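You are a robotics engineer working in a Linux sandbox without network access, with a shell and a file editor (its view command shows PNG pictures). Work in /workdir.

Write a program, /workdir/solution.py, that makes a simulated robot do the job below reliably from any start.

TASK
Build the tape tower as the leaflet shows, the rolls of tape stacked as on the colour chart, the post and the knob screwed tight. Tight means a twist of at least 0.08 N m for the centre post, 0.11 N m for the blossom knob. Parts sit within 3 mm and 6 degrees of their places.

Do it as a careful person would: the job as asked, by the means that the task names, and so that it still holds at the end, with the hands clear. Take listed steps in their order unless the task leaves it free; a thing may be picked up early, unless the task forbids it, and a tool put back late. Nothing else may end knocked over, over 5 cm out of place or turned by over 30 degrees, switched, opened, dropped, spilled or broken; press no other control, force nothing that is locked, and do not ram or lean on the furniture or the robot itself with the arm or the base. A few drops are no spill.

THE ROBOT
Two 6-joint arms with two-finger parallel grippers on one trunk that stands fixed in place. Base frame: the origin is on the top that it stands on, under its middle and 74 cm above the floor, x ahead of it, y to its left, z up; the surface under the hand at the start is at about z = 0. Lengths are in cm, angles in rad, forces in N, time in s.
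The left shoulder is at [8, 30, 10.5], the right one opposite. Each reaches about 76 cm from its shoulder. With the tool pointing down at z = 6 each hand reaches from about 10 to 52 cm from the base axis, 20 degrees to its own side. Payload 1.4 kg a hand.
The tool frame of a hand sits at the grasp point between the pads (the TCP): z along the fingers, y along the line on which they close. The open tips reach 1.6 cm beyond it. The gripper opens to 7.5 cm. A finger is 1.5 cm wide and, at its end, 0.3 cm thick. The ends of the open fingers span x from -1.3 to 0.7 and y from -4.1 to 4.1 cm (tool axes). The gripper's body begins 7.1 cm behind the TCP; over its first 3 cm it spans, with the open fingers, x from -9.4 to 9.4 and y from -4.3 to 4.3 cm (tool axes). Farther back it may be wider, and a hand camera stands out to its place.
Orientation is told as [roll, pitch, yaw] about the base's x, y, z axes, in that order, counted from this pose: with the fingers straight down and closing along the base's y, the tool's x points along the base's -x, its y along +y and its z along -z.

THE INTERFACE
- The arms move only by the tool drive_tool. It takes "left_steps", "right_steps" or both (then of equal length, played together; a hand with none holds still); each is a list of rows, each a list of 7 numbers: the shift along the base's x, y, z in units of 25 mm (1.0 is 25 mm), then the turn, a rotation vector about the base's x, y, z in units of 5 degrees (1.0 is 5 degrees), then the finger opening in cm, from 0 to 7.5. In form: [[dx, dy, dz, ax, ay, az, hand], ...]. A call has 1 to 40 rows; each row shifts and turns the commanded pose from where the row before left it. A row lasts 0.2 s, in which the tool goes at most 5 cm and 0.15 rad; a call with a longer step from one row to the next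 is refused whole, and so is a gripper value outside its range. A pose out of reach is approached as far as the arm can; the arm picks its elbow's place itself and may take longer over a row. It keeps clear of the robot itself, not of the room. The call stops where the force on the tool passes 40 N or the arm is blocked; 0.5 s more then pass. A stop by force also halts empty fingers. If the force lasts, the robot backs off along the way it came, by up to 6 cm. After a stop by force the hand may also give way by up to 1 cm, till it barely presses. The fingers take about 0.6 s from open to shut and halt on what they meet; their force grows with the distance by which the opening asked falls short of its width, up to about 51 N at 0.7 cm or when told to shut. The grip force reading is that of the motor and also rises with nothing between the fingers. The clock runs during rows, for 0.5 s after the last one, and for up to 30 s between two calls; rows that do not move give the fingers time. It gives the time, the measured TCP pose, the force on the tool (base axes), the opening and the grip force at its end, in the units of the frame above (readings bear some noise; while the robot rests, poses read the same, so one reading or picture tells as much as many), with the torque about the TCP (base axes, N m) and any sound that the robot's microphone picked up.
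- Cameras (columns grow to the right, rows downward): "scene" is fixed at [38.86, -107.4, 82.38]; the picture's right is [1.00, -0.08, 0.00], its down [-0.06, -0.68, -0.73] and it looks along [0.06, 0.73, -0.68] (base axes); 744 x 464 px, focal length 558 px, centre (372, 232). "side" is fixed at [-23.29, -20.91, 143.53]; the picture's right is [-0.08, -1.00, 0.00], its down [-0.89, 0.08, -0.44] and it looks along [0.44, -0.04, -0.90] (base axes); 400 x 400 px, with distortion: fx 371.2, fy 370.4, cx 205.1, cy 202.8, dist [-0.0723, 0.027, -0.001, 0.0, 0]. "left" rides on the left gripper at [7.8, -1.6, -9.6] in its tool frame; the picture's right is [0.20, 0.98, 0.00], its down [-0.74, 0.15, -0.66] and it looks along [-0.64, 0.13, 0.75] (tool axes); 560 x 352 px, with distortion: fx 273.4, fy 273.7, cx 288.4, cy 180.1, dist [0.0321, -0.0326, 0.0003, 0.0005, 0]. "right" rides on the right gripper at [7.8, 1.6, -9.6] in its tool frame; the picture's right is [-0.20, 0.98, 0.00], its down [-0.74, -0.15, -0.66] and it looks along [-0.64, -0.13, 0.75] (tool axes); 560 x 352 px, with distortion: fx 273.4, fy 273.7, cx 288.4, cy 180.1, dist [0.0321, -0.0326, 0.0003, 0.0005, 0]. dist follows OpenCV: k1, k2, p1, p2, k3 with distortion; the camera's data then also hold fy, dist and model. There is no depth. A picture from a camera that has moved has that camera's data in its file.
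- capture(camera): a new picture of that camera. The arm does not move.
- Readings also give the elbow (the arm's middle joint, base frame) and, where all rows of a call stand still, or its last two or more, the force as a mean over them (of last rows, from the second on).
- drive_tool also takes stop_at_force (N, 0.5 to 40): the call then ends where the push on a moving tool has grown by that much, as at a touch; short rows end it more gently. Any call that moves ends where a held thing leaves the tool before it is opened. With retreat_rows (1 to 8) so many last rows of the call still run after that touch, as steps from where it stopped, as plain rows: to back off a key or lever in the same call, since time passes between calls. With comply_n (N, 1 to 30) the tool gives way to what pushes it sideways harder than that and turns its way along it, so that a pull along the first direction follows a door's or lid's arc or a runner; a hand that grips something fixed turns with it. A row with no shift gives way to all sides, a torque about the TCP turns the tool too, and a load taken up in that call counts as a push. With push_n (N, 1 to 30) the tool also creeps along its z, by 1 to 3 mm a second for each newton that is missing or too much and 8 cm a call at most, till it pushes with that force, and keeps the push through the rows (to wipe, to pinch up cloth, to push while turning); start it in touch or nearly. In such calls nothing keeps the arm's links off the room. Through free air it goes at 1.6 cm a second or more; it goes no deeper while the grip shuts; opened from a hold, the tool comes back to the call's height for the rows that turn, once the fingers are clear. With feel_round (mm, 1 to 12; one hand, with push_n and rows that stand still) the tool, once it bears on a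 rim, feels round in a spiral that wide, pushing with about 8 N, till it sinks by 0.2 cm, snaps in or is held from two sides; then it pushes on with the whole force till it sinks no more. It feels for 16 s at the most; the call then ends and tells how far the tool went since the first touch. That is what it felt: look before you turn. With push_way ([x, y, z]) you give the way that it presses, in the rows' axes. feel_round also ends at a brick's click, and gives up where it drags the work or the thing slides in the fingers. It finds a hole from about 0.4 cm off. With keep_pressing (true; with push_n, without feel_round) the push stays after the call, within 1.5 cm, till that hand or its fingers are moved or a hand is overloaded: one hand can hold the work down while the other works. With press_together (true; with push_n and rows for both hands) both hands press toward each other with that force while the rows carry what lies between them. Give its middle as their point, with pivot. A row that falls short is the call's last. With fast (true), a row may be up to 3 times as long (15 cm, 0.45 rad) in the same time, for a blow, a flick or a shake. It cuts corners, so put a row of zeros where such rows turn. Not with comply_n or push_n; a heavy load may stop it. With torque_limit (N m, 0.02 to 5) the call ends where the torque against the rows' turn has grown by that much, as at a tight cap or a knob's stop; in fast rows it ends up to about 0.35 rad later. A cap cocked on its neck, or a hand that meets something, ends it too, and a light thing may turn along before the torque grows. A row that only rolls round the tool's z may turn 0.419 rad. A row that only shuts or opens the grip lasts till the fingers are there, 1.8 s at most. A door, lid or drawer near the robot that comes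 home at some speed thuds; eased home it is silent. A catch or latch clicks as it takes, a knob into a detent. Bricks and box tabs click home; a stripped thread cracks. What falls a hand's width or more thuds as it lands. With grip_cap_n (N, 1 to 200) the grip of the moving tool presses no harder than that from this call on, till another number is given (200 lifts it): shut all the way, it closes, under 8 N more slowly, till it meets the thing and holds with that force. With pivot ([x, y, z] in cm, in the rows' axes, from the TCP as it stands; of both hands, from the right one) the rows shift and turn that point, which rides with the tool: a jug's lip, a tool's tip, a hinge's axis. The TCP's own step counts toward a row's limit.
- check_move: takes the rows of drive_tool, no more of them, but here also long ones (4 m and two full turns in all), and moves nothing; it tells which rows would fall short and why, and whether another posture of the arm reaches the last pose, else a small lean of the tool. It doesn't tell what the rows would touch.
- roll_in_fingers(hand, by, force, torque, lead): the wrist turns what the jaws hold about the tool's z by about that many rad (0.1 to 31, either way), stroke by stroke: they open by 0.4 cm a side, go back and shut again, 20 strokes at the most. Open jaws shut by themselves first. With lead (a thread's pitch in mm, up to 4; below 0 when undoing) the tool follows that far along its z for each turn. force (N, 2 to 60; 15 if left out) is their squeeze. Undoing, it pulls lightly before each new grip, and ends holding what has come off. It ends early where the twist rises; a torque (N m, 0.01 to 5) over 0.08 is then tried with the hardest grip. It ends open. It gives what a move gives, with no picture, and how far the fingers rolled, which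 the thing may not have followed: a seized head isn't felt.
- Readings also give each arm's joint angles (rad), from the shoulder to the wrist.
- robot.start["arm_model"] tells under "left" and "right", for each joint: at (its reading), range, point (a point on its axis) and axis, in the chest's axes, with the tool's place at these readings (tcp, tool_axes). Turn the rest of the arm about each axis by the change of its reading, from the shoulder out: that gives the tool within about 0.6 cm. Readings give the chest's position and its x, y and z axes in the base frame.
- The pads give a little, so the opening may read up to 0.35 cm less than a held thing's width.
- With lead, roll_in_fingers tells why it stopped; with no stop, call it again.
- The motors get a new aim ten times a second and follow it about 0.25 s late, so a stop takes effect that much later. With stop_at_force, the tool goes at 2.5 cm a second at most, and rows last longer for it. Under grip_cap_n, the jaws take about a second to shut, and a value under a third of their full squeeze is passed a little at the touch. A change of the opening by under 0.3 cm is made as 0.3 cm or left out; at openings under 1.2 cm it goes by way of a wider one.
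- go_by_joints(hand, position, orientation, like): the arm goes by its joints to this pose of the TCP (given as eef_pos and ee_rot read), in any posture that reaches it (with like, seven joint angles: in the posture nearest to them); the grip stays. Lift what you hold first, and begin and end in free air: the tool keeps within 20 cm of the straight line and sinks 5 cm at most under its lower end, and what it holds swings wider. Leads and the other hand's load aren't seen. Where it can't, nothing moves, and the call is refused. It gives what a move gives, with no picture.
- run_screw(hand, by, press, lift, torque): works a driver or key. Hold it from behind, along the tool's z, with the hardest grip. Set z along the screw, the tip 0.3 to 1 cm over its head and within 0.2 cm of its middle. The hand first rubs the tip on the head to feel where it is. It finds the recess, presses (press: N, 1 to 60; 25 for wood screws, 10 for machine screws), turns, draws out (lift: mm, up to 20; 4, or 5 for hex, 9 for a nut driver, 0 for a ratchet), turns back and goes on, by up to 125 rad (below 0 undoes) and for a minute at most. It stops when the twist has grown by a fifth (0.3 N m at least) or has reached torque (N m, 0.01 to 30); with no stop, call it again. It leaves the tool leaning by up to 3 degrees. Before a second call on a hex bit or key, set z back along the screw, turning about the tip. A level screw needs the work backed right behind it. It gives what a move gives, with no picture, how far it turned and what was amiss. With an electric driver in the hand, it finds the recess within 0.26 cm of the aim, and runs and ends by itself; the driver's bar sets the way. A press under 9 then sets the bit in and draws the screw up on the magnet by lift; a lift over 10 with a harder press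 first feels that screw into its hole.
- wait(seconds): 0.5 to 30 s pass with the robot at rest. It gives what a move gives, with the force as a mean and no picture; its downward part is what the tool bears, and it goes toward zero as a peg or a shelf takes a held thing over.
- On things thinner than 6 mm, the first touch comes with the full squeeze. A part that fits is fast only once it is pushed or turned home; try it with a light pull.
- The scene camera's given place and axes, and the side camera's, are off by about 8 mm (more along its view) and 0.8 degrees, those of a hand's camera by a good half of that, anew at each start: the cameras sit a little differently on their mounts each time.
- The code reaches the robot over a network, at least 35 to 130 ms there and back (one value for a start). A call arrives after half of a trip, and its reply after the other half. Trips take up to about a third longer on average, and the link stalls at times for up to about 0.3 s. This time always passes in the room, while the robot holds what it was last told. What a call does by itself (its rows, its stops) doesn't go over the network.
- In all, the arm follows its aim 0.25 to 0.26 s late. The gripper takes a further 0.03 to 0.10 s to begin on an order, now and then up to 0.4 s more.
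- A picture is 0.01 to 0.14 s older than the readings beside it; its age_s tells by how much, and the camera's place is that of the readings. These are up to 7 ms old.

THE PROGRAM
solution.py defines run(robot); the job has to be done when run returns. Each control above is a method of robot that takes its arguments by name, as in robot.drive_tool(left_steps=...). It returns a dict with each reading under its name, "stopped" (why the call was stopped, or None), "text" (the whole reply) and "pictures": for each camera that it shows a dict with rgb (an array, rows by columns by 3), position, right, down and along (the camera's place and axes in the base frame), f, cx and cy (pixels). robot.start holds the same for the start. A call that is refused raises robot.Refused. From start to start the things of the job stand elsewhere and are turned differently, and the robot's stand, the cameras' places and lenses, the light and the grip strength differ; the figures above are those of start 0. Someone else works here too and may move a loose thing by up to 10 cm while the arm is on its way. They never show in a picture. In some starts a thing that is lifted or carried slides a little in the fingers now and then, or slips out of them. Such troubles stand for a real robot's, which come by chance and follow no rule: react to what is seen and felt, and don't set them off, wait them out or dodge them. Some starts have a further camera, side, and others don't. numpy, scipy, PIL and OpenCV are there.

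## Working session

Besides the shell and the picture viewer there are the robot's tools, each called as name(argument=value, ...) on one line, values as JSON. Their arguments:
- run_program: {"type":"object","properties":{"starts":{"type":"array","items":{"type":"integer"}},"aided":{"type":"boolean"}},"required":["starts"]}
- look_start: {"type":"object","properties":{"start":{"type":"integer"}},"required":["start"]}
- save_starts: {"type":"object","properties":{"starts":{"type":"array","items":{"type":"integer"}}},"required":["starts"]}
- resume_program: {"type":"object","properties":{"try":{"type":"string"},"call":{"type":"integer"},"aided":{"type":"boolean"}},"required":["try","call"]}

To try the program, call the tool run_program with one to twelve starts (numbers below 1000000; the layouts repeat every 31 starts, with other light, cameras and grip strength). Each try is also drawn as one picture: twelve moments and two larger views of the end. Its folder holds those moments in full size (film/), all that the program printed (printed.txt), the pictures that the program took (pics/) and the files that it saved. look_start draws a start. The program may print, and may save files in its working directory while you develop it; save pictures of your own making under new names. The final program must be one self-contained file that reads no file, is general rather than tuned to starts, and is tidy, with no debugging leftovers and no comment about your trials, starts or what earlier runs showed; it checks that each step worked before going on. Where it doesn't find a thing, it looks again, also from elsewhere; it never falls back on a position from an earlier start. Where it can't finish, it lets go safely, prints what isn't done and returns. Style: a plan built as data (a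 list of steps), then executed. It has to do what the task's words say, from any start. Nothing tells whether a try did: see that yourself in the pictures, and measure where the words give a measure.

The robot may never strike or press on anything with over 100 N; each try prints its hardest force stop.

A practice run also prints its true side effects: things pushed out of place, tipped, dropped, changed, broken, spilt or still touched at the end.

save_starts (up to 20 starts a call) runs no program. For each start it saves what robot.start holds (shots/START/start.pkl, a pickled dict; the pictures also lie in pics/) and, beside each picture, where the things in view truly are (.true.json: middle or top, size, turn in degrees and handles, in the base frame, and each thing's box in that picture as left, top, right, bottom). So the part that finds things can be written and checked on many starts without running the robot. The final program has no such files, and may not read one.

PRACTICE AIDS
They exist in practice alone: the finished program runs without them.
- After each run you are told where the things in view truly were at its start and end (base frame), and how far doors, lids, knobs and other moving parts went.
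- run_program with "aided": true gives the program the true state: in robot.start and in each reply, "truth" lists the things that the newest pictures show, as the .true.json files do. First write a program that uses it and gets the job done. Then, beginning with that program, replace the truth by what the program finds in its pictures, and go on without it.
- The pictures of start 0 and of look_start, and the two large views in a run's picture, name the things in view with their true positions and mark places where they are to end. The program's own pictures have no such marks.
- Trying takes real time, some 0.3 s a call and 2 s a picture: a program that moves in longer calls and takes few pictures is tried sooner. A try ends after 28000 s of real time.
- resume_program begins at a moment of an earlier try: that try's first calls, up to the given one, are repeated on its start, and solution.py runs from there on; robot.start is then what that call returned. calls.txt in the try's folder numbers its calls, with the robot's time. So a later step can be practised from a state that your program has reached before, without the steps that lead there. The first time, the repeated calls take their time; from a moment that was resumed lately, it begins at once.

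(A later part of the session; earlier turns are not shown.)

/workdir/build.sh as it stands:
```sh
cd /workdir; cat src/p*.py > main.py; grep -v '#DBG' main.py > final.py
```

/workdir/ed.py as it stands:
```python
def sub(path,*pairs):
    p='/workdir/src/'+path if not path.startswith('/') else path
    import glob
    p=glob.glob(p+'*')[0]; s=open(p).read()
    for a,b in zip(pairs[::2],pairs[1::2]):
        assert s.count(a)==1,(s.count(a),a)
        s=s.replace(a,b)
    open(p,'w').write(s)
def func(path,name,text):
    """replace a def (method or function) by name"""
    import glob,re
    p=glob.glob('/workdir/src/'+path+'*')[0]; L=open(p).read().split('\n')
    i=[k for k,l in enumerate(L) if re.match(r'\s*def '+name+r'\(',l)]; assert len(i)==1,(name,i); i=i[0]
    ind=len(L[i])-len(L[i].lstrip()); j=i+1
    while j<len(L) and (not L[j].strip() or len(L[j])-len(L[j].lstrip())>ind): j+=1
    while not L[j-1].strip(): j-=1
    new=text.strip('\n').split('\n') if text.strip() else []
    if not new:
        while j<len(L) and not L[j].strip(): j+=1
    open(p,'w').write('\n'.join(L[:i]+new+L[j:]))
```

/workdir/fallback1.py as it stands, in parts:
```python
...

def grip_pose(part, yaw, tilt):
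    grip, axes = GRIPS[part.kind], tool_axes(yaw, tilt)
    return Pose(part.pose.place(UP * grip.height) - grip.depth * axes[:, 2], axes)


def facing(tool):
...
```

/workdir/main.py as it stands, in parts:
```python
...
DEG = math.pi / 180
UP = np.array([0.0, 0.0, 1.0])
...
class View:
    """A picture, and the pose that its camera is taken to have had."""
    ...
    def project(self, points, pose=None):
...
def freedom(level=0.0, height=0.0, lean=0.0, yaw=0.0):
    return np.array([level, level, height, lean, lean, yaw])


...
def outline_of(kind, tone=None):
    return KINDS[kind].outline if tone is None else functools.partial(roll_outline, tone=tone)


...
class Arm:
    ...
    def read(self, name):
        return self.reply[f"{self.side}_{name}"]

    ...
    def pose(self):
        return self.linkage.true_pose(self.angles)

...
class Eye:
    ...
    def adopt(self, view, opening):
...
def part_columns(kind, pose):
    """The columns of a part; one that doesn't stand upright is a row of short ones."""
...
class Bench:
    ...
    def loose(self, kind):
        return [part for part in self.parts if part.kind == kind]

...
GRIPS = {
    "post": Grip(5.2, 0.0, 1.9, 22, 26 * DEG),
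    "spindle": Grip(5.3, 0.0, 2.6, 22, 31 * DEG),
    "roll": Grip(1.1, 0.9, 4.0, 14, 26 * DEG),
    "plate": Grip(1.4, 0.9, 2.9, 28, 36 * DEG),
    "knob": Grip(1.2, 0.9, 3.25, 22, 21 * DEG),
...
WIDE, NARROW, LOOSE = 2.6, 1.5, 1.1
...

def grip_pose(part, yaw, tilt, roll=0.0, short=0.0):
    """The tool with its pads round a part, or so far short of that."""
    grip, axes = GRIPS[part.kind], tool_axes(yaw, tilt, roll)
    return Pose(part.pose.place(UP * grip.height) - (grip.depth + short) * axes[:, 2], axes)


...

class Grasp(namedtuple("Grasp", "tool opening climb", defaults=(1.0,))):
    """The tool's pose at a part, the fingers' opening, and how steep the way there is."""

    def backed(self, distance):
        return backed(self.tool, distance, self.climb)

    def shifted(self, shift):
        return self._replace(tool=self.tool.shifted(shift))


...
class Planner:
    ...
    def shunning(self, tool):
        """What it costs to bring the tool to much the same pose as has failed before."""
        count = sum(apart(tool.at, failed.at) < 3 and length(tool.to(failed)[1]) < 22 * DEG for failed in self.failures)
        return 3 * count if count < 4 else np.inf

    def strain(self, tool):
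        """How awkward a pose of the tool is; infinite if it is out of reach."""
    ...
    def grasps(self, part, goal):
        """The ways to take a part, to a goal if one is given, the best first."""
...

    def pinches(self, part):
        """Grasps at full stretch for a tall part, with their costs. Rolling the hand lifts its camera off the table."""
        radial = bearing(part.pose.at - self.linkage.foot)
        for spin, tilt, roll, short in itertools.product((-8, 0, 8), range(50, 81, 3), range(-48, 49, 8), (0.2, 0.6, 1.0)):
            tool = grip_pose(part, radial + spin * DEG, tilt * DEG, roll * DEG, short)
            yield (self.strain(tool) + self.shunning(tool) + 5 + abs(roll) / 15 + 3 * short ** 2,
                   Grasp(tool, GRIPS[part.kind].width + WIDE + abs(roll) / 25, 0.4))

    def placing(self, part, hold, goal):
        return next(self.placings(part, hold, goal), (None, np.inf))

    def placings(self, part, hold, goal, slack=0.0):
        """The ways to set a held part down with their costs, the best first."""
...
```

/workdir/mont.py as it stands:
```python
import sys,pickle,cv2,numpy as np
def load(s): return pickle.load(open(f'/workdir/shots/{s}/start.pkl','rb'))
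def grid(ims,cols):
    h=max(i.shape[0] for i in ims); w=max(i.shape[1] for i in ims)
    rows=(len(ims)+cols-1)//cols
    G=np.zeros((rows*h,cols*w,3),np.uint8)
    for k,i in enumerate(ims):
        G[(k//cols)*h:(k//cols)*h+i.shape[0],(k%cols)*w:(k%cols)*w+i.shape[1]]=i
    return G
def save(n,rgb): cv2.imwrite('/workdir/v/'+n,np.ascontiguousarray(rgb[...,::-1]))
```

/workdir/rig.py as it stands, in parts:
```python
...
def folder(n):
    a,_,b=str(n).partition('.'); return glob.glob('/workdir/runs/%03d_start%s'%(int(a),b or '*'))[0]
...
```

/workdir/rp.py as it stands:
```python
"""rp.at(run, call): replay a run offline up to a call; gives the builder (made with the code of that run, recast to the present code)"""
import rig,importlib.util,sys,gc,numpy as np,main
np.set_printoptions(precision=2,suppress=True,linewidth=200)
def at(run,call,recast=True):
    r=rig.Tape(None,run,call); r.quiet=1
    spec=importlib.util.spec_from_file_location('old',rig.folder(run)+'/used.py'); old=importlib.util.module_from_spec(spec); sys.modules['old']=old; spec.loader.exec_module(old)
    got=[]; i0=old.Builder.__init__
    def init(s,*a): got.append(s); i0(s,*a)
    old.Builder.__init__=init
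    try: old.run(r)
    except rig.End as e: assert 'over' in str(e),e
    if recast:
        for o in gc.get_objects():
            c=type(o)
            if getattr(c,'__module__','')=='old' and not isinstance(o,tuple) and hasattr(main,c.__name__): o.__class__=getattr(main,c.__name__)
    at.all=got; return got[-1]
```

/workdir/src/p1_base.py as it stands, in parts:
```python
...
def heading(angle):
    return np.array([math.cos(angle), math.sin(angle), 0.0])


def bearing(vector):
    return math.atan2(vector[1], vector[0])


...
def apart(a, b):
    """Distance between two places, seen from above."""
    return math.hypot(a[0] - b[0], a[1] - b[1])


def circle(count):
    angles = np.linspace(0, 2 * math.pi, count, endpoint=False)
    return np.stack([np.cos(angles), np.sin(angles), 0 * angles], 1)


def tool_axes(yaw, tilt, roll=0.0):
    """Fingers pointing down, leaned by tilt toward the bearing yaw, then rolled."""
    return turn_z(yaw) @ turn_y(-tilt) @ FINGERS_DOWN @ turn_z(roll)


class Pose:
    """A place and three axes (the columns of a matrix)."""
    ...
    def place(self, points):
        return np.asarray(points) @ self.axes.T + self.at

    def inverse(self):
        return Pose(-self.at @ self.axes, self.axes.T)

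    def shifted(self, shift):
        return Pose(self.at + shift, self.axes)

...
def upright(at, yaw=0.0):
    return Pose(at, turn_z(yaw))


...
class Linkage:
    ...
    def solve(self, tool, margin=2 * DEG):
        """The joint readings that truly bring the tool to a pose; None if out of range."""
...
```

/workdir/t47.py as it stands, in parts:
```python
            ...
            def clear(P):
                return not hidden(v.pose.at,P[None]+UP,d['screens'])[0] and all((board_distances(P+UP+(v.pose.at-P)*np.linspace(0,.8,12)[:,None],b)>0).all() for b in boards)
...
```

```bash
cd /workdir && cat src/p3_arm.py src/p4_room.py
```

```text
# ----------------------------------------------------------------- the arm

class Arm:
    """One arm. Poses are true ones, as far as the errors of its readings are known."""

    def __init__(self, robot, side):
        self.robot, self.side = robot, side
        self.linkage = Linkage(robot.start["arm_model"][side], np.array(robot.start["chest position"]))
        self.reply = robot.start
        self.opening = OPEN
        self.aim, self.halted = self.reading, False

    def read(self, name):
        return self.reply[f"{self.side}_{name}"]

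    @property
    def reading(self):
        axes = Rotation.from_euler("xyz", self.read("ee_rot")).as_matrix() @ FINGERS_DOWN
        return Pose(self.read("eef_pos"), axes)

    @property
    def angles(self):
        return self.linkage.angles(self.reading)

    @property
    def pose(self):
        return self.linkage.true_pose(self.angles)

    def posture(self, pose):
        angles = self.linkage.posture(pose)
        if angles is None:
            raise Trouble("out of reach")
        return angles

    def order(self, pose):
        """What the readings are to show for the tool to be at a pose."""
        return self.linkage.tool(self.posture(pose))

    def steps(self, orders):
        """The rows that lead from the present aim through these ordered poses."""
        moves = (a.to(b) for a, b in zip([self.aim] + orders, orders))
        return {f"{self.side}_steps": [np.r_[shift / 2.5, spin / (5 * DEG), self.opening].tolist() for shift, spin in moves]}

    def can_pass(self, orders):
        """Whether the robot would let the arm go through these ordered poses."""
        return "short" not in self.robot.check_move(**self.steps(orders))["text"]

    def drive(self, orders, **options):
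        orders = [pose for ends in zip([self.aim] + orders, orders) for pose in straight(*ends, 3.6)]
        for first in range(0, len(orders), 40):
            batch = orders[first:first + 40]
            self.reply = self.robot.drive_tool(**self.steps(batch), **options)
            self.halted = bool(self.reply["stopped"]) or "out of reach" in self.reply["text"]
            self.aim = self.reading if self.halted else batch[-1]
            if self.reply["stopped"]:
                raise Trouble(self.reply["stopped"])
            if self.halted:
                return

    def follow(self, orders):
        """Move through free air, and make sure of having got there."""
        self.drive(orders)
        shift, spin = self.reading.to(orders[-1])
        if length(shift) > 1.2 or length(spin) > 4 * DEG:
            self.aim = self.reading
        if length(shift) > 3.0 or length(spin) > 7 * DEG:
            raise Trouble("the arm fell short")

    def travel(self, postures):
        orders = [self.linkage.tool(angles) for angles in postures]
        self.follow(straight(self.aim, orders[0], 3.5) + orders[1:])

    def glide(self, pose, step=2.0):
        """Go straight to a pose."""
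        self.follow(straight(self.aim, self.order(pose), step))

    def nudge(self, pose, step=1.2):
        """Move by what the readings lack of a pose. This takes up the joints' friction and sag."""
        shift, spin = self.reading.to(self.order(pose))
        self.drive(straight(self.aim, self.aim.turned(spin).shifted(shift), step))

    def settle(self, pose, tolerance=0.15):
        """Nudge till the tool is at a pose; tells how far it still is."""
        for _ in range(4):
            self.nudge(pose)
            if length(self.pose.at - pose.at) < tolerance:
                break
        return length(self.pose.at - pose.at)

    def grip(self, opening, **options):
        self.opening = float(np.clip(opening, 0, OPEN))
        self.drive([self.aim] * 3, **options)
        return self.read("width")


Mark = namedtuple("Mark", "view ray tone")


class Eye:
    """The hand camera of an arm. Rolls seen from two places tell the arm's errors."""

    MOUNT_SPREAD = np.array([0.5, 0.5, 0.5, 0.4 * DEG, 0.4 * DEG, 0.4 * DEG])

    def __init__(self, arm):
        self.arm = arm
        self.given = arm.reading.inverse() @ View(arm.robot.start["pictures"][arm.side]).given
        self.offset = np.zeros(6)
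        self.views, self.marks = [], []
        self.latest, self.learning = None, True
        self.tips = None
        self.table = None

    def mount(self, offset=None):
        offset = self.offset if offset is None else offset
        return self.given.turned(offset[3:]).shifted(offset[:3])

    def look(self):
        view = View(self.arm.robot.capture(camera=self.arm.side)["pictures"][self.arm.side])
        return self.adopt(view, self.arm.read("width"))

    def adopt(self, view, opening):
        view.angles, view.opening = self.arm.linkage.angles(view.given @ self.given.inverse()), opening
        view.pose = self.tool(view) @ self.mount()
        self.latest = view
        if self.learning:
            self.views.append(view)
        if self.table is not None:
            self.develop(view)
        return view

    def tool(self, view):
        return self.arm.linkage.true_pose(view.angles)

    def develop(self, view):
        view.develop(self.table, [self.mount().inverse().place(piece) for piece in finger_pieces(view.opening)])

    def mark(self, view, seen):
        """Note the ray on which a roll's ring was seen."""
        ray = view.pose.inverse().place(seen.pose.at + UP * ROLL_HEIGHT)
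        self.marks.append(Mark(view, ray / length(ray), seen.tone))

    def adjust(self):
        """Learn from the first pictures the table's colour and the errors of the readings."""
        self.table = np.median([view.rgb[:130:3, ::3] for view in self.views], (0, 1, 2))
        self.tips = fingertips(self.views)
        self.calibrate()
        for slack, tolerances in ((7 * DEG, (70, 35, 15, 5)), (2 * DEG, (15, 5)), (0.0, (15, 5))):
            self.marks = []
            for view in self.views:
                self.develop(view)
                for seen in filter(None, (sighting(view, "roll", guess, (), slack) for guess in first_guesses(view, "roll"))):
                    self.mark(view, seen)
            self.calibrate(tolerances)
        self.marks = []

    def stop_learning(self):
        self.views, self.marks, self.learning = [], [], False

    def _places(self, cameras):
        """Where each mark's ray meets the height of the rings, and the ray itself."""
        starts = np.array([cameras[mark.view].at for mark in self.marks]).reshape(-1, 3)
        rays = np.array([cameras[mark.view].axes @ mark.ray for mark in self.marks]).reshape(-1, 3)
        rays = rays * (starts[:, 2:] - ROLL_HEIGHT) / np.maximum(-rays[:, 2:], 0.05)
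        return (starts + rays)[:, :2], rays

    def _pairs(self, tolerance):
        """Pairs of marks that are likely the same roll, with weights that turn cm into pixels."""
        places, rays = self._places({mark.view: mark.view.pose for mark in self.marks})
        lengths = np.linalg.norm(rays, axis=1)
        slant = rays[:, :2] / rays[:, 2:]
        spreads = (lengths / 270)[:, None, None] ** 2 * (np.eye(2) + slant[:, :, None] * slant[:, None])
        first, second = np.triu_indices(len(places), 1)
        weights = np.linalg.inv(np.linalg.cholesky(spreads[first] + spreads[second] + 0.02 ** 2 * np.eye(2)))
        gaps = np.linalg.norm(np.einsum("nij,nj->ni", weights, places[first] - places[second]), axis=1)
        tones = np.array([mark.tone for mark in self.marks]).reshape(-1, 3)
        alike = (gaps < tolerance) & (np.linalg.norm(tones[first] - tones[second], axis=1) < 0.3)
        return first[alike], second[alike], weights[alike]

    def calibrate(self, tolerances=(5,)):
        """Fit the errors of the readings and the camera's mount to the marks and the fingertips."""
        linkage, views = self.arm.linkage, {mark.view for mark in self.marks}
        spread = np.r_[self.MOUNT_SPREAD, linkage.ERROR_SPREAD]
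        corners = (TIP + [0, OPEN / 2, 0]) * [[1, -1, 1], [1, 1, 1]]

        def misses(x, first, second, weights, scale):
            mount = self.mount(x[:6] * spread[:6])
            places, _ = self._places({v: linkage.true_pose(v.angles, x[6:] * spread[6:]) @ mount for v in views})
            gaps = np.einsum("nij,nj->ni", weights, places[first] - places[second])
            size = (gaps ** 2).sum(1, keepdims=True) / scale ** 2 + 1e-9
            tips = (self.views[0].project(corners, mount) - self.tips).ravel()
            return np.r_[x, tips / 1.2, (gaps * np.sqrt(np.log1p(size) / size)).ravel()]

        for tolerance in tolerances:
            x = least_squares(misses, np.r_[self.offset, linkage.errors] / spread, max_nfev=12,
                              args=(*self._pairs(tolerance), tolerance / 5)).x * spread
            self.offset, linkage.errors = x[:6], x[6:]
            for view in self.views:
                view.pose = self.tool(view) @ self.mount()


# ------------------------------------------------------- keeping clear of things

# The hand and the arm are balls (x, y, z, radius). All that stands in the room,
# but for the boards, is made of upright columns (x, y, radius, foot, top).

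FIFTHS = np.linspace(0.2, 1, 5)


@functools.lru_cache(maxsize=None)
def hand_balls(opening, camera):
    """The camera with its bracket (the first five), the fingers and the gripper's body, in tool axes."""
    balls = [(camera[0] + 0.2, camera[1], camera[2] - 0.5, 2.2)]
    balls += [(x, camera[1] * x / camera[0], -10.8, 1.0) for x in (1.0, 2.5, 4.0, 5.5)]
    for z in (1.55, 0.8, 0.0, -0.7, -1.5, -2.4, -3.3, -4.2, -5.2, -6.2):
        back = np.interp(-z, [-1.55, 0.7, 4.0, 6.2], [0.65, 2.3, 4.5, 6.5])
        thick = np.interp(-z, [-1.55, 1.4, 5.0], [0.3, 0.7, 2.5])
        balls += [(x, side * (opening / 2 + y), z, 0.0) for x in np.linspace(-back, 0.55, math.ceil(back / 1.1) + 1)
                  for y in (0, thick) for side in (-1, 1)]
    balls += [(x, y, -7.3, 1.1) for x in np.linspace(-8.4, -0.4, 7) for y in np.linspace(-3.3, 3.3, 6)]
    balls += [(x, y, -9.3, 1.6) for x in (-7.9, -4.4, -0.9) for y in (-2.8, 0, 2.8)]
    return np.array(balls + [(-4.4, 0, z, 4.0) for z in (-11.5, -15.0)])


def arm_balls(linkage, angles):
    """Upper arm (the first three), forearm and wrist."""
    shoulder, elbow, knuckle, wrist = linkage.chain(angles)
    outward = turn_z(angles[0]) @ turn_y(angles[1:4].sum()) @ [-1, 0, 0]
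    upper, fore = np.outer([0, 0.6, 1], elbow - shoulder) + shoulder, np.outer(FIFTHS, knuckle - elbow) + elbow
    return np.c_[np.r_[upper, fore, [wrist, wrist + 6 * outward]], [3.8, 3.8, 5.2, 3.8, 3.8, 3.8, 3.8, 4.2, 4.0, 3.8]]


def line_gaps(balls, start, end):
    """For each set of balls, how far it stays from its own stretch of a line."""
    along, offsets = (end - start)[..., None, :], balls[..., :3] - start[..., None, :]
    share = np.clip((offsets * along).sum(-1) / (along ** 2).sum(-1), 0, 1)
    return (np.linalg.norm(offsets - share[..., None] * along, axis=-1) - balls[..., 3]).min(-1)


def carried(pose, balls):
    return np.c_[pose.place(balls[:, :3]), balls[:, 3]]


def ball_columns(balls):
    return [(x, y, radius, z - radius, z + radius) for x, y, z, radius in balls]


def arm_columns(eye):
    """An arm that stands still, with its hand and its pedestal."""
    arm = eye.arm
    hand = [(-1, y, z, 2.4 - 0.15 * z) for y in (-4, 4) for z in (0, -4)]
    hand += [(-4.4, 0, -9, 6.0), (-4.4, 0, -14, 4.2), (3, 0, -10.5, 2.2), (*eye.given.at, 2.8)]
    balls = np.r_[carried(arm.pose, np.array(hand)), arm_balls(arm.linkage, arm.angles)]
    return ball_columns(balls) + pedestal_columns(arm.linkage.foot)


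def part_columns(kind, pose):
    """The columns of a part; one that doesn't stand upright is a row of short ones."""
    columns = []
    for x, y, radius, foot, top in KINDS[kind].columns:
        if pose.lean < 15 * DEG:
            at = pose.place([x, y, foot])
            columns.append((at[0], at[1], radius, at[2], at[2] + top - foot))
        else:
            middles = pose.place([(x, y, z) for z in np.linspace(foot, top, math.ceil((top - foot) / radius) + 1)])
            columns += ball_columns([(*middle, radius) for middle in middles])
    return columns


def part_balls(kind, pose):
    """Points round a part, for when it is a hand's load."""
    rings = [circle(12) * radius + (x, y, z) for x, y, radius, foot, top in KINDS[kind].columns
             for z in np.linspace(foot, top, math.ceil((top - foot) / 1.5) + 1)]
    return np.pad(pose.place(np.concatenate(rings)), ((0, 0), (0, 1)))


def pedestal_columns(foot):
    """An arm's pedestal and the plate that it is bolted to."""
    return [(foot[0], foot[1], 4.8, 0, 14.0)] + [(foot[0] + x, foot[1] + y, 2.2, 0, 0.9)
                                                for x in (-1.8, 1.8) for y in (-8.2, -5, 5, 8.2)]


def mast_columns():
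    foot = [(0, 0, 5.3, 0, 4.2), (0, 0, 4.7, 4.0, 5.6), (0, 0, 3.6, 5.0, 11.8)]
    return foot + [(-0.45 * (z - 10), 0, 2.8, z - 1.5, z + 1.5) for z in range(12, 60, 3)]


def column_gaps(balls, columns):
    """For each set of balls, how far it stays from the nearest column."""
    columns = np.reshape(columns, (-1, 5))
    low, high = (limit(balls[..., :3].reshape(-1, 3), 0) for limit in (np.min, np.max))
    reach = columns[:, 2:3] + 7
    columns = columns[((columns[:, :2] > low[:2] - reach) & (columns[:, :2] < high[:2] + reach)).all(1)
                      & (columns[:, 4] > low[2] - 7)]
    x, y, z, radius = (balls[..., k, None] for k in range(4))
    level = np.hypot(x - columns[:, 0], y - columns[:, 1]) - columns[:, 2]
    height = np.maximum(columns[:, 3] - z, z - columns[:, 4])
    gaps = np.hypot(np.maximum(level, 0), np.maximum(height, 0)) + np.minimum(np.maximum(level, height), 0)
    return (gaps - radius).min((1, 2), initial=9.0)


def board_distances(points, board):
    """How far points are from a board, taken with its stand and all the room behind it."""
    back, side, up = np.moveaxis(board.pose.inverse().place(points), -1, 0)
    face = up * math.sin(board.lean) - back * math.cos(board.lean)
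    return np.maximum.reduce([face, np.abs(side) - board.width / 2, up - board.height * math.cos(board.lean)])


class Space:
    """What one arm has to keep clear of, given its fingers' opening and its load.

    leeway is how much nearer to the upper arm the camera may come than is sure to be allowed.
    """

    LIFTS = np.array([(0, 0), (7, 0), (0, 8), (8, 8), (16, 0), (18, -12), (14, 14), (28, -18), (28, 0), (40, -20)]) * DEG

    def __init__(self, eye, columns, boards, opening=OPEN, load=(), floor=0.0, leeway=0.0):
        self.linkage, self.columns, self.boards = eye.arm.linkage, columns, boards
        self.floor, self.leeway = floor, leeway
        self.hand = np.r_[hand_balls(round(opening, 1), tuple(eye.given.at)), np.reshape(load, (-1, 4))]

    def gaps(self, postures, floor=True):
        """How far the hand, its load and the arm stay from everything, in each posture."""
        hand = np.array([carried(self.linkage.true_pose(angles), self.hand) for angles in postures])
        arm = np.array([arm_balls(self.linkage, angles) for angles in postures])
        whole = np.concatenate([hand, arm[:, 1:]], 1)
        foot = self.linkage.foot
        upper = arm[:, 0, :3], arm[:, 2, :3]
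        itself = np.minimum.reduce([line_gaps(hand[:, :5], *upper) - 5.0 + self.leeway, line_gaps(hand[:, 5:], *upper) - 5.0,
                                    line_gaps(hand, foot, foot + 7 * UP) - 5.7])
        gaps = [column_gaps(hand, self.columns + pedestal_columns(foot)[1:]), column_gaps(arm[:, 1:], self.columns),
                3 * itself]
        gaps += [(whole[..., 2] - whole[..., 3]).min(1) - self.floor] * floor
        gaps += [(board_distances(whole[..., :3], board) - whole[..., 3]).min(1) - 0.7 for board in self.boards]
        return np.min(gaps, 0)

    def gap(self, poses, floor=True, exact=True):
        """The least gap over some poses of the tool; minus infinity if one is out of reach."""
        postures = [self.linkage.solve(pose) if exact else self.linkage.posture(pose) for pose in poses]
        return -np.inf if any(angles is None for angles in postures) else self.gaps(postures, floor).min()

    def between(self, start, end, step=1.0):
        """Postures from one to another, each a row's length apart, without the first."""
        ends = [self.linkage.tool(angles) for angles in (start, (start + end) / 2, end)]
        moves = [a.to(b) for a, b in zip(ends, ends[1:])]
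        rows = 2 * max(max(length(shift) / 3.0, length(spin) / 0.11) for shift, spin in moves)
        return list(np.linspace(start, end, math.ceil(rows / step) + 2)[1:])

    def lifted(self, angles):
        """The posture itself, and some in which the hand is higher or nearer."""
        low, high = self.linkage.limits.T
        changes = [[0, -back, -stretch, back + stretch, 0, 0] for back, stretch in self.LIFTS[1:]]
        return [angles] + [np.clip(angles + change, np.maximum(low + 2 * DEG, [-4, -4, 12 * DEG, -4, -4, -4]), high - 2 * DEG)
                           for change in changes]

    def route(self, start, goal, margin=1.3):
        """Postures that lead clear of everything to a goal."""
        leave, arrive = np.minimum(self.gaps([start, goal]) - 0.15, margin)
        exits = [(a, way) for a in self.lifted(start) for way in [self.between(start, a, 0.6)] if self.gaps(way).min() > leave]
        entries = [(b, way) for b in self.lifted(goal) for way in [self.between(b, goal, 0.6)] if self.gaps(way).min() > arrive]
        pairs = sorted(itertools.product(exits, entries), key=lambda pair: len(pair[0][1]) + len(pair[1][1]))
        for (a, _), (b, _) in pairs:
            gaps = self.gaps(self.between(a, b, 0.6))
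            steps = np.arange(len(gaps)) * 0.25
            if (gaps > np.minimum.reduce([leave + steps, arrive + steps[::-1], np.full(len(gaps), margin)])).all():
                corners = [start] + [via for via in (a, b) if via is not start and via is not goal] + [goal]
                return [angles for ends in zip(corners, corners[1:]) for angles in self.between(*ends)]
        raise Trouble("no clear way")
```

```bash
cd /workdir && cat src/p5_bench.py src/p6_look.py src/p9_job.py
```

```text
# ------------------------------------------------------ what lies on the table

@dataclass(eq=False)
class Part:
    """A loose part, with the sum of what the pictures have told of it."""
    kind: str
    pose: Pose
    tone: np.ndarray = None
    weight: float = 0.0
    doubts: int = 0
    view: View = None

    @property
    def columns(self):
        return part_columns(self.kind, self.pose)

    def add(self, seen, view):
        if apart(seen.pose.at, self.pose.at) > 1.2:
            self.weight = 0.0
        share = seen.weight / (seen.weight + self.weight)
        shift, period = seen.pose.at - self.pose.at, KINDS[self.kind].period
        spin = wrapped(seen.pose.yaw - self.pose.yaw, period) if period else 0.0
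        self.pose = self.pose.turned(UP * spin * share).shifted(shift * share)
        if seen.tone is not None:
            self.tone = self.tone + (seen.tone - self.tone) * share
        self.weight, self.doubts, self.view = self.weight + seen.weight, 0, view


# A place in the tower: the kind of part that goes there, its peg (None for the
# middle), the height of the part's foot at home, and a roll's colour.
Seat = namedtuple("Seat", "kind peg height colour", defaults=(None,))


def seat_outline(seat):
    return outline_of(seat.kind, seat.colour and np.array(TAPES[seat.colour]))


class Tower:
    """The base and what has been built on it. Its x axis points to the back left peg."""

    def __init__(self, pose):
        self.pose = upright(pose.at, wrapped(pose.yaw - 60 * DEG, 120 * DEG) + 60 * DEG)
        self.filled = []

    @staticmethod
    def local(seat):
        return Pose((0 if seat.peg is None else peg_place(seat.peg)) + UP * seat.height)

    def place(self, seat):
        return self.pose @ self.local(seat)

    def columns(self, without=None):
        return part_columns("base", self.pose) + [column for seat in self.filled if seat != without
                                                  for column in part_columns(seat.kind, self.place(seat))]

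    def outline(self, eye):
        """The edges that the tower shows of its base, bare pegs, post, spindles, and its plate or else its topmost rolls."""
        pieces = [(None, disc_outline(eye))]
        pieces += [(None, peg_outline(eye, peg_place(k))) for k in range(3) if all(s.peg != k for s in self.filled)]
        covered = any(seat.kind == "plate" for seat in self.filled)
        topmost = {seat.peg: seat for seat in self.filled if seat.colour and not covered}
        for seat in self.filled:
            if seat.kind in ("post", "spindle", "plate") or seat in topmost.values():
                at = self.local(seat).at
                edges = seat_outline(seat)(eye - at)
                pieces.append((seat, edges._replace(points=edges.points + at)))
        shown = []
        for own, edges in pieces:
            others = [column for seat in self.filled if seat != own for column in part_columns(seat.kind, self.local(seat))]
            shown.append(only(edges, ~hidden(eye, edges.points, others)))
        return joined(*shown)

    def track(self, view, posts, steady):
        """Fit the tower anew to a picture; tells whether it shows. If steady, it can only have shifted a little."""
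        spread = freedom(0.4, 0.05, 0.004, 0.006 if steady else 0.06)
        for guess in itertools.chain([self.pose], () if steady else self._elsewhere(view)):
            found = fit([view], guess, self.outline, spread, posts, (10, 6, 4, 2.5, 2))
            if found.count > 75 and not steady:
                found = fit([view], found.pose, self.outline, freedom(0.4, 0.2, 0.004, 0.06), posts, (2.5, 2))
            if found.share > 0.35 and found.count > (10 if steady else 18 if guess is self.pose else 45):
                self.pose = upright(found.pose.at, found.pose.yaw)
                self.last = found[1:]  #DBG
                return True
        return False

    def _elsewhere(self, view):
        for guess in first_guesses(view, "base")[:3]:
            if apart(guess.at, self.pose.at) < 14:
                for spin in (0, -12, 12, -24, 24):
                    yield upright(guess.at, self.pose.yaw + spin * DEG)


# The points round the middle of a patch of the table that have to show for a part on it to be found.
PATCH = np.r_[circle(4) * 2.2 + UP, circle(4) * 1.8 + UP * SHOULDER][:, None]


class Bench:
    """All that is known of the table, and how well each patch of it has been seen."""

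    def __init__(self, eye, fixed):
        self.eye, self.fixed = eye, fixed
        self.parts, self.boards, self.tower = [], [], None
        self.stands, self.load_columns = [], []
        self.beyond, self.last_loss = None, None
        foot = eye.arm.linkage.foot
        cells = np.array([(x, y, 0.0) for x in range(-12, 90, 3) for y in range(-108, 110, 3)])
        reach = np.linalg.norm(cells - foot, axis=1)
        self.cells = cells[(reach > 7) & (reach < 80)]
        self.grains = np.full(len(self.cells), 0.6)

    def columns(self, without=None):
        loose = [column for part in self.parts if part is not without for column in part.columns]
        return self.fixed + self.stands + loose + (self.tower.columns(without) if self.tower else [])

    def space(self, without=None, **options):
        return Space(self.eye, self.columns(without), self.boards, **options)

    def screens(self):
        """Columns that block the view of the table: the robot, its load and the tower as a whole."""
        screens = self.fixed + self.load_columns + pedestal_columns(self.eye.arm.linkage.foot)[:1]
        if self.tower:
            top = max(column[4] for column in self.tower.columns())
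            screens.append((*self.tower.pose.at[:2], 7.2, 0, top if self.tower.filled else BASE_TOP))
        return screens

    def in_sight(self, eye, points):
        """Which points have nothing big between them and a camera."""
        clear = ~hidden(eye, points, self.screens())
        rays = points + (eye - points) * np.linspace(0, 0.8, 12)[:, None, None]
        for board in self.boards:
            clear &= (board_distances(rays, board) > 0).all(0)
        return clear

    def patches_in_sight(self, eye, cells):
        return self.in_sight(eye, (cells + PATCH[:4] / [2, 2, 1]).reshape(-1, 3)).reshape(4, -1).all(0)

    def find_boards(self):
        """Place the leaflet and the chart; the wall is just behind the leaflet."""
        frame = self.tower.pose.turned(-60 * DEG * UP)
        leaflet, chart = (find_board(self.eye.views, board, frame) for board in (leaflet_board(), chart_board()))
        self.boards = [board for board in (leaflet, chart) if board]
        if leaflet:
            self.boards.append(Board(leaflet.pose @ Pose([17, 0, 0]), 400.0, 200.0, 0.0, None))
        if chart:
            self.stands = [(*chart.pose.place([-0.6, side, 0])[:2], 1.9, 0, 1.4) for side in np.linspace(-7, 7, 8)]
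        return bool(leaflet and chart)

    def find_base(self, views):
        """Set up the tower where these pictures show the base best."""
        found = [seen for view in views for guess in first_guesses(view, "base")[:2]
                 for seen in [sighting(view, "base", guess)] if seen]
        if found:
            best = max(found, key=lambda seen: seen.weight).pose
            self.tower = Tower(fit(views, best, base_outline, freedom(0.5, yaw=0.2)).pose)
        return bool(found)

    def note_extent(self):
        """Note how far each patch is beyond where the parts lie; so far at least does the table reach."""
        places = [part.pose.at for part in self.parts] + list(self.tower.pose.place(circle(8) * BASE_RADIUS))
        hull = cv2.convexHull(np.float32(places)[:, :2].copy())
        self.beyond = np.array([max(0, -cv2.pointPolygonTest(hull, (x, y), True)) for x, y, _ in self.cells])

    def loose(self, kind):
        return [part for part in self.parts if part.kind == kind]

    def wanted(self, kind):
        """How many parts of a kind are not yet in the tower."""
        return KINDS[kind].count - sum(seat.kind == kind for seat in self.tower.filled)

    def update(self, view):
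        """Take in all that a picture shows of the loose parts."""
        for kind in ("plate", "post", "spindle", "knob", "roll"):
            if self.wanted(kind) or self.loose(kind):
                for seen in self._update_kind(view, kind):
                    if self.eye.learning and kind == "roll":
                        self.eye.mark(view, seen)
        shown = view.sees(self.cells + PATCH).all(0) & self.patches_in_sight(view.pose.at, self.cells)
        self.grains[shown] = np.minimum(self.grains, view.grain(self.cells))[shown]

    def _update_kind(self, view, kind):
        radius, found = KINDS[kind].radius, []
        known = [part for part in self.loose(kind) if part.pose.lean < 15 * DEG]
        guesses = [part.pose for part in known] + first_guesses(view, kind)
        places = np.reshape([guess.at for guess in guesses], (-1, 3)) + UP
        for guess in itertools.compress(guesses, self.in_sight(view.pose.at, places)):
            if any(apart(guess.at, seen.pose.at) < radius + 1 for seen in found):
                continue
            posts = [c for part in self.parts if apart(part.pose.at, guess.at) > radius + 1 for c in part.columns]
            seen = sighting(view, kind, guess, posts + self.screens())
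            if seen and all(apart(seen.pose.at, other.pose.at) > radius + 1 for other in found):
                found.append(seen)
                part = next((p for p in known if apart(p.pose.at, seen.pose.at) < radius + 1), None)
                if part is None:
                    part = Part(kind, seen.pose, seen.tone)
                    self.parts.append(part)
                part.add(seen, view)
        for part in known:
            if part.view is not view and self._plain_to_see(view, part):
                part.doubts += 2 if view.bare(part.pose.place(KINDS[kind].skin)) > 0.8 else 1
                if part.doubts >= 2 and 1500 * part.doubts / view.grain(part.pose.at) ** 2 > part.weight:
                    self.forget(part)
        return found

    def _plain_to_see(self, view, part):
        points = part_balls(part.kind, part.pose)[:, :3]
        others = [column for other in self.parts for column in other.columns
                  if apart(other.pose.at, part.pose.at) > KINDS[other.kind].radius + KINDS[part.kind].radius]
        shown = view.sees(points) & self.in_sight(view.pose.at, points + UP * 0.1) & ~hidden(view.pose.at, points, others)
        return shown.mean() > 0.9 and view.grain(part.pose.at) < 0.2

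    def forget(self, part):
        """A part is no longer where it was: the table round there has to be seen again."""
        if part in self.parts:
            self.parts.remove(part)
        self.unsee(part.pose.at, 14)

    def unsee(self, at, radius):
        self.last_loss = at
        self.grains[np.linalg.norm(self.cells - at * [1, 1, 0], axis=1) < radius] = 0.6

    def discount(self, indices):
        """Expect less of patches that were looked for, whether they showed or not."""
        self.grains[indices] = np.minimum(self.grains[indices], np.minimum(self.grains[indices], 0.4) * 0.7 + 0.04)

    def rolls(self):
        """The loose rolls by their colours, shared out so that all fit best."""
        colours = [colour for colour in TAPES if all(seat.colour != colour for seat in self.tower.filled)]
        rolls = self.loose("roll")
        costs = np.reshape([tape_mismatch(roll.tone, colour) for roll in rolls for colour in colours],
                           (len(rolls), len(colours)))
        pairs = zip(*linear_sum_assignment(np.minimum(costs, 0.4) ** 2))
        return {colours[c]: rolls[r] for r, c in pairs if costs[r, c] < 0.3}

    def part_for(self, seat):
        """The loose part that is to go to a seat; None if none is known."""
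        if seat.kind == "roll":
            return self.rolls().get(seat.colour)
        return max(self.loose(seat.kind), key=lambda part: part.weight, default=None)

    def complete(self):
        return (len(self.rolls()) >= self.wanted("roll")
                and all(len(self.loose(kind)) >= self.wanted(kind) for kind in ("plate", "post", "spindle", "knob")))

    def unseen(self, near, spread):
        """For each patch of the table, how much a missing part is to be expected there."""
        free = column_gaps(np.pad(self.cells + UP, ((0, 0), (0, 1)))[:, None], self.screens()) > 1.5
        for board in self.boards:
            free &= board_distances(self.cells, board) > 1.5
        distances = np.linalg.norm(self.cells - near * [1, 1, 0], axis=1)
        chance = np.exp(-(distances / spread) ** 2 - (self.beyond / 18) ** 2)
        return free * chance * np.clip((self.grains - 0.12) / 0.25, 0.01, 1) ** 2


# ------------------------------------------------------------ looking round

class Scout:
    """Takes the hand camera round the table."""

    # Swing toward the mast, reach, height, tilt and turn of the hand, for the first look round.
    TOUR = [(70, 19, 15, 0, 60), (65, 20, 17, 5, 0), (35, 24, 14, 0, 105), (32, 22, 17, 5, 0),
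            (38, 18, 14, 0, -112), (10, 25, 20, 15, 0), (0, 26, 14, 15, 55), (-10, 26, 14, 15, -55),
            (-38, 18, 14, 0, 112), (-32, 22, 17, 5, 0), (-35, 24, 14, 0, -105), (-65, 22, 17, 5, 0),
            (-70, 22, 15, 0, -55)]
    ABOVE_ALL = ROD_TOP + 0.6

    def __init__(self, robot, side):
        self.arm = Arm(robot, side)
        self.eye = Eye(self.arm)
        idle = Eye(Arm(robot, "left" if side == "right" else "right"))
        self.bench = Bench(self.eye, mast_columns() + arm_columns(idle))
        self.foot = self.arm.linkage.foot
        self.rest = self.arm.reading
        self.dice = np.random.default_rng(0)
        self.lookout = Pose([*self.rest.at[:2], max(self.rest.at[2], 15)], tool_axes(bearing(self.rest.at - self.foot), 8 * DEG))

    def go(self, pose, space):
        self.arm.travel(space.route(self.arm.angles, self.arm.posture(pose)))

    def can_go(self, space, poses):
        """Whether there is a way to the first of some poses, and the robot lets the tool go on through the others."""
        arm = self.arm
        try:
            way = space.route(arm.angles, arm.posture(poses[0]))
            return arm.can_pass([arm.linkage.tool(angles) for angles in way[::-4][::-1]] + [arm.order(pose) for pose in poses[1:]])
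        except Trouble:
            return False

    def tour(self):
        """Look round from near the arm's foot, and find the base."""
        self.eye.adopt(View(self.arm.robot.start["pictures"][self.arm.side]), OPEN)
        self.arm.glide(self.lookout)
        inward = -np.sign(self.foot[1]) * DEG
        space = self.bench.space(floor=self.ABOVE_ALL)
        for swing, reach, height, tilt, spin in self.TOUR[::1 if self.arm.angles[0] / inward > -20 else -1]:
            pose = Pose(self.foot + reach * heading(swing * inward) + UP * height,
                        tool_axes((swing + spin) * inward, tilt * DEG))
            if space.gap([pose]) > 1.3:
                self.go(pose, space)
                self.eye.look()
        self.eye.adjust()
        if not self.bench.find_base(self.eye.views) or apart(self.bench.tower.pose.at, self.foot) > 46:
            raise Trouble("the base is not within this arm's reach")

    def stand_down(self):
        """Go back to where the arm stood at first."""
        self.go(self.lookout, self.bench.space())
        self.arm.follow(straight(self.arm.aim, self.rest, 2.0))

    def survey(self):
        """Place the base, the boards and the parts, and look further till nothing is missing."""
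        self.tour()
        self.bench.find_boards()
        for view in self.eye.views:
            self.bench.update(view)
        for _ in range(14):
            if self.bench.complete():
                break
            self.bench.note_extent()
            self.peer(self.bench.unseen(self.bench.tower.pose.at, 50))
        self.eye.calibrate()
        self.bench.find_base(self.eye.views)
        self.bench.find_boards()
        self.bench.note_extent()
        self.eye.stop_learning()

    def outlooks(self):
        """Poses of the tool from which to look at the table."""
        for swing, reach, height, tilt, spin in itertools.product(
                range(-105, 106, 15), (16, 24, 32, 40, 48, 55), (14.2, 18), (0, 15, 30), (0, -50, 50, -105, 105)):
            pose = Pose(self.foot + reach * heading(swing * DEG) + UP * height, tool_axes((swing + spin) * DEG, tilt * DEG))
            angles = self.arm.linkage.solve(pose, margin=4 * DEG)
            if angles is not None:
                yield pose, angles

    def peer(self, interest):
        """Look from about where the patches of most interest show best."""
        bench, lens, now = self.bench, self.eye.latest, self.arm.angles
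        chosen = np.argsort(-interest)[:250]
        cells, space = bench.cells[chosen], bench.space(floor=self.ABOVE_ALL)

        def gains(pose, angles):
            camera = pose @ self.eye.mount()
            fineness = np.clip((0.36 - lens.grain(cells, camera)) / 0.2, 0, 1)
            ease = self.dice.uniform(0.8, 1) / (1 + 0.1 * length(angles - now))
            return interest[chosen] * lens.sees(cells + PATCH, camera).all(0) * fineness * ease

        def loss(outlook):
            pose, gain = outlook
            return gain @ ~bench.patches_in_sight((pose @ self.eye.mount()).at, cells) if space.gap([pose]) > 2 else np.inf

        outlooks = [(pose, gains(pose, angles)) for pose, angles in self.outlooks()]
        best = itertools.islice(ranked([(-outlook[1].sum(), outlook) for outlook in outlooks], loss), 40)
        pose, gain = next((outlook for outlook, _ in best if self.can_go(bench.space(), outlook[:1])), (None, None))
        if pose is None:
            bench.discount(chosen[:60])
            return
        self.go(pose, bench.space())
        bench.discount(chosen[gain > 0])
        bench.update(self.eye.look())


def working_sides(start):
    """Both arms' names, first that of the arm on whose side the scene camera shows the rolls."""
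    view = View(start["pictures"]["scene"])
    middle = np.array([(x, y, 0.0) for x in range(10, 50, 2) for y in range(-45, 45, 2)])
    view.develop(np.nanmedian(view.sample(view.project(middle), view.rgb), 0))
    rolls = filter(None, (sighting(view, "roll", guess) for guess in first_guesses(view, "roll")))
    return ("left", "right") if sum(seen.pose.at[1] for seen in rolls) > 0 else ("right", "left")


# ----------------------------------------------------------------- the job

Step = namedtuple("Step", "name action seat")
ATTEMPTS = 6


def make_plan():
    """The steps of the leaflet, in its order."""
    post, knob = Seat("post", None, BASE_TOP), Seat("knob", None, BASE_TOP + SHOULDER + HUB_TOP)
    plan = [Step("make room round the base", Builder.make_room, None),
            Step("set the centre post on the base", Builder.install, post),
            Step("screw the centre post tight", Builder.tighten, post)]
    plan += [Step(f"set a spindle on the {stack} peg", Builder.install, Seat("spindle", peg, BASE_TOP))
             for stack, (peg, _) in CHART.items()]
    plan += [Step(f"stack the {colour} roll at the {stack}", Builder.install,
                  Seat("roll", peg, BASE_TOP + level * ROLL_HEIGHT, colour))
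             for stack, (peg, colours) in CHART.items() for level, colour in enumerate(colours)]
    return plan + [Step("put the top plate on", Builder.install, Seat("plate", None, BASE_TOP + SHOULDER)),
                   Step("set the blossom knob on the post", Builder.install, knob),
                   Step("screw the blossom knob tight", Builder.tighten, knob),
                   Step("take the hand clear", Builder.withdraw, None)]


def attempted(robot, name, action, *arguments):
    """Whether an action goes through without trouble."""
    try:
        action(*arguments)
    except (Trouble, robot.Refused) as trouble:
        print(f"Trouble while trying to {name}: {trouble}")
        note("TROUBLE", name, trouble)  #DBG
        return False
    return True


def get_ready(robot):
    """Look round with the likelier arm, at last with the other; gives the builder that has the base in reach, or None."""
    likelier, other = working_sides(robot.start)
    for side in (likelier, likelier, likelier, other):
        builder = Builder(robot, side)
        if attempted(robot, f"look round with the {side} arm", builder.survey):
            return builder
        attempted(robot, f"take the {side} arm back", builder.stand_down)
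    return None


def carry_out(builder, step):
    """Do a step, if need be in several attempts; tells whether it is done."""
    robot = builder.arm.robot
    for _ in range(ATTEMPTS):
        if attempted(robot, step.name, step.action, builder, step.seat):
            return True
        attempted(robot, "get the hand into free air", builder.recover)
    return False


def execute(builder, plan):
    """Work through a plan; gives the steps that are left undone."""
    for done, step in enumerate(plan):
        if not carry_out(builder, step):
            attempted(builder.arm.robot, "let go safely", builder.give_up)
            return plan[done:]
        note("DONE", step.name)  #DBG
    return []


def run(robot):
    plan = make_plan()
    builder = get_ready(robot)
    undone = execute(builder, plan) if builder else plan
    for step in undone:
        print("Not done:", step.name)
    if not undone:
        print("The tape tower is built.")
```

```bash
cd /workdir && export OMP_NUM_THREADS=1 OPENBLAS_NUM_THREADS=1; cat > t62.py <<'E'
import rp,rig,sys,pickle; from main import *
from mont import save,grid
run='44.40'
t=rig.read(rig.folder(run)+'/tape.pkl'); print(len(t))
B=rp.at('43.40',266)
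V=[];ims=[]
roll=B.bench.parts[-1]
for n in (269,272,276,279,282):
    w=next(t[k][2] for k in range(n,0,-1) if 'time' in t[k][2] and t[k][0]=='drive_tool')
    v=B.eye.adopt(View(t[n][2]['pictures'][B.arm.side]),w[B.arm.side+'_width']); V.append(v)
    tool=B.eye.tool(v)
    r=max((fit([v],roll.pose.shifted([d,0,0]),outline_of('roll',roll.tone),freedom(3,1.0),[],(20,12,6,3,2)) for d in (0,.5,1,1.5)),key=lambda f:f.count)
    best=max((fit([v],upright([80.5+d,36.4,0]),spindle_outline,freedom(3,1.0),part_columns('roll',r.pose),(20,12,6,3,2)) for d in (0,1,2,3)),key=lambda f:f.count)
    print(n,'ang',(v.angles/DEG).round(),'roll',r.pose.at,r[1:],'fit',best.pose.at,best[1:])
    im=v.rgb.astype(np.uint8).copy(); S=3
    im=cv2.resize(im,None,fx=S,fy=S,interpolation=cv2.INTER_CUBIC)
    for P,o in ((best.pose,spindle_outline),(r.pose,outline_of('roll',roll.tone))):
      for p in v.project(P.place(o(P.inverse().place(v.pose.at)).points)): cv2.circle(im,tuple(((p+.5)*S-.5).round().astype(int).tolist()),1,(0,255,0),-1)
    ims.append(im[:660,350:1150])
save('a.png',grid(ims[1:],2))
E
python3 t62.py; grep -i -E "yellow|spindle" runs/044*/*/*.txt runs/044*/*.txt 2>/dev/null| head; ls runs/044* runs/044*/*|head -30
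```

```text
287
269 ang [  4.  48.  59.  -3. -10. -36.] roll [73.46 37.82 -0.1 ] (0.8173913043478261, 94) fit [80.24 36.51 -0.18] (0.6923076923076923, 36)
272 ang [  5.  63.  36.   5.  -9. -36.] roll [74.34 37.66  0.08] (0.6379310344827587, 74) fit [81.97 36.91 -0.21] (0.6666666666666666, 34)
276 ang [ 5. 48. 58.  1.  6. 42.] roll [73.47 38.05 -0.08] (0.8235294117647058, 84) fit [80.2  36.75 -0.06] (0.7428571428571429, 26)
279 ang [ 5. 63. 35.  9.  6. 42.] roll [74.38 37.61  0.07] (0.7090909090909091, 78) fit [81.12 36.26  0.4 ] (0.6857142857142857, 24)
282 ang [ 4. 77. 11. 16.  5. 41.] roll [75.21 37.48  0.34] (0.17757009345794392, 19) fit [82.05 36.11  1.19] (0.5151515151515151, 17)
runs/044_start40/trace.txt:   # fetch spindle [34.81 34.63 -0.  ] r 29 [ 9.12 10.  ] 5.2 True
runs/044_start40/trace.txt:   # REST spindle 1.15 [-0.06  0.  ]
runs/044_start40/trace.txt:   # REST spindle 0.02 [-0.06  0.  ]
runs/044_start40/trace.txt:   # CONFIRM spindle [-0.   -0.01 -0.03] 0.3 0.81 35
runs/044_start40/trace.txt:   # DONE set a spindle on the back left peg
runs/044_start40/trace.txt:   # fetch spindle [57.   14.38 -0.  ] r 53 [-17.04  25.  ] 5.2 True
runs/044_start40/trace.txt:   # REST spindle -0.21 [-0.06  0.  ]
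runs/044_start40/trace.txt:   # CONFIRM spindle [ 0.   -0.01 -0.07] 0.4 0.72 36
runs/044_start40/trace.txt:   # DONE set a spindle on the back right peg
runs/044_start40/trace.txt:   # fetch spindle [80.51 36.49  0.  ] r 75 [21.22 70.82] 5.2 False
runs/044_start40/calls.txt
runs/044_start40/film.png
runs/044_start40/printed.txt
runs/044_start40/solution.py
runs/044_start40/tape.pkl
runs/044_start40/trace.txt
runs/044_start40/used.py

runs/044_start40:
calls.txt
film
film.png
pics
printed.txt
solution.py
tape.pkl
trace.txt
used.py

runs/044_start40/film:
00_0s.png
01_23s.png
02_49s.png
03_91s.png
04_111s.png
05_140s.png
06_167s.png
07_210s.png
08_248s.png
09_291s.png
```

```bash
cd /workdir && export OMP_NUM_THREADS=1 OPENBLAS_NUM_THREADS=1; cat > /tmp/e.py <<'E'
from ed import *
sub('p7','''class Grasp(namedtuple("Grasp", "tool opening climb", defaults=(1.0,))):
    """The tool's pose at a part, the fingers' opening, and how steep the way there is."""

    def backed(self, distance):
        return backed(self.tool, distance, self.climb)

    def shifted(self, shift):
        return self._replace(tool=self.tool.shifted(shift))
''','''class Grasp(namedtuple("Grasp", "tool opening stretched", defaults=(False,))):
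    """The tool's pose at a part, the fingers' opening, and whether the arm is then at full stretch."""

    def backed(self, distance):
        return backed(self.tool, distance, 0.4 if self.stretched else 1.0)

    def shifted(self, shift):
        """The grasp moved along with its part, but at full stretch no farther out."""
        outward = heading(bearing(self.tool.axes[:, 2]))
        return self._replace(tool=self.tool.shifted(shift - self.stretched * max(shift @ outward, 0) * outward))
''')
func('p7','pinches','''    def pinches(self, part):
        """Grasps at full stretch for a tall part, with their costs.

        Rolling the hand lifts its camera off the table. The fingers go deep, as so far out a place is less sure.
        """
        radial = bearing(part.pose.at - self.linkage.foot)
        for spin, tilt, roll, deeper in itertools.product((-6, 0, 6), range(50, 81, 2), range(-48, 49, 8), np.linspace(-1, 2, 7)):
            axes = tool_axes(radial + spin * DEG, tilt * DEG, roll * DEG)
            tool = Pose(part.pose.place(UP * GRIPS[part.kind].height) + deeper * axes[:, 2] * [1, 1, 0], axes)
            yield (self.strain(tool) + self.shunning(tool) + abs(roll) / 15 + 3 * (3.5 - deeper),
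                   Grasp(tool, GRIPS[part.kind].width + WIDE + abs(roll) / 25, True))
''')
sub('p7','''def grip_pose(part, yaw, tilt, roll=0.0, short=0.0):
    """The tool with its pads round a part, or so far short of that."""
    grip, axes = GRIPS[part.kind], tool_axes(yaw, tilt, roll)
    return Pose(part.pose.place(UP * grip.height) - (grip.depth + short) * axes[:, 2], axes)
''','''def grip_pose(part, yaw, tilt):
    """The tool with its pads round a part."""
    grip, axes = GRIPS[part.kind], tool_axes(yaw, tilt)
    return Pose(part.pose.place(UP * grip.height) - grip.depth * axes[:, 2], axes)
''')
E
PYTHONPATH=/workdir:$PYTHONPATH python3 /tmp/e.py; sh build.sh; cat > t63.py <<'E'
import rp,time; from main import *
B=rp.at('43.40',266); part=B.bench.loose('spindle')[0]; B.planner.failures.clear()
for x in (79,80.4,81.5,82.6):
    part.pose=upright([x,36.5,0]); t0=time.time()
    for g in itertools.islice(B.planner.grasps(part,None),3):
        print(x,g.tool.at,'r %.1f'%apart(g.tool.at,B.foot),'tilt %.0f'%(math.acos(-g.tool.axes[2,2])/DEG),B.arm.linkage.solve(g.tool)/DEG,g[1:],'%.1fs'%(time.time()-t0))
E
python3 t63.py
```

```text
79 [80.89 36.87  5.3 ] r 75.2 tilt 74 [  6.49  76.75  14.83   9.25  -5.81 -42.71] (6.800000000000001, True) 0.3s
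79 [80.9  36.87  5.3 ] r 75.2 tilt 76 [  6.47  74.83  20.47   3.51  -5.87 -42.56] (6.800000000000001, True) 0.4s
79 [80.93 36.67  5.3 ] r 75.2 tilt 76 [  7.82  76.69  16.73   5.35   1.25 -40.77] (6.800000000000001, True) 0.4s
80.4 [81.35 36.68  5.3 ] r 75.6 tilt 76 [  6.27  77.95  14.16   6.7   -5.98 -42.59] (6.800000000000001, True) 0.3s
80.4 [81.37 36.58  5.3 ] r 75.6 tilt 76 [  7.7   81.03   7.93   9.81   1.23 -40.77] (6.800000000000001, True) 0.4s
80.4 [81.83 36.78  5.3 ] r 76.1 tilt 76 [  6.72  82.21   6.45  10.14  -5.55 -50.47] (7.12, True) 0.4s
81.5 [81.5 36.5  5.3] r 75.8 tilt 76 [  6.1   79.22  11.6    8.    -6.07 -42.61] (6.800000000000001, True) 0.3s
81.5 [81.03 36.41  5.3 ] r 75.3 tilt 74 [  6.08  77.61  13.09  10.13  -6.04 -42.78] (6.800000000000001, True) 0.4s
81.5 [81.02 36.41  5.3 ] r 75.3 tilt 76 [  6.06  75.29  19.54   3.99  -6.11 -42.62] (6.800000000000001, True) 0.4s
82.6 [81.65 36.32  5.3 ] r 75.9 tilt 76 [  5.93  80.85   8.27   9.7   -6.17 -42.64] (6.800000000000001, True) 0.2s
82.6 [81.65 36.32  5.3 ] r 75.9 tilt 76 [  6.34  79.2   12.58   7.03  -5.77 -50.53] (7.12, True) 0.2s
82.6 [81.62 36.52  5.3 ] r 75.9 tilt 80 [  9.61  83.65   7.13   4.13   9.18 -47.52] (7.12, True) 0.2s
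```

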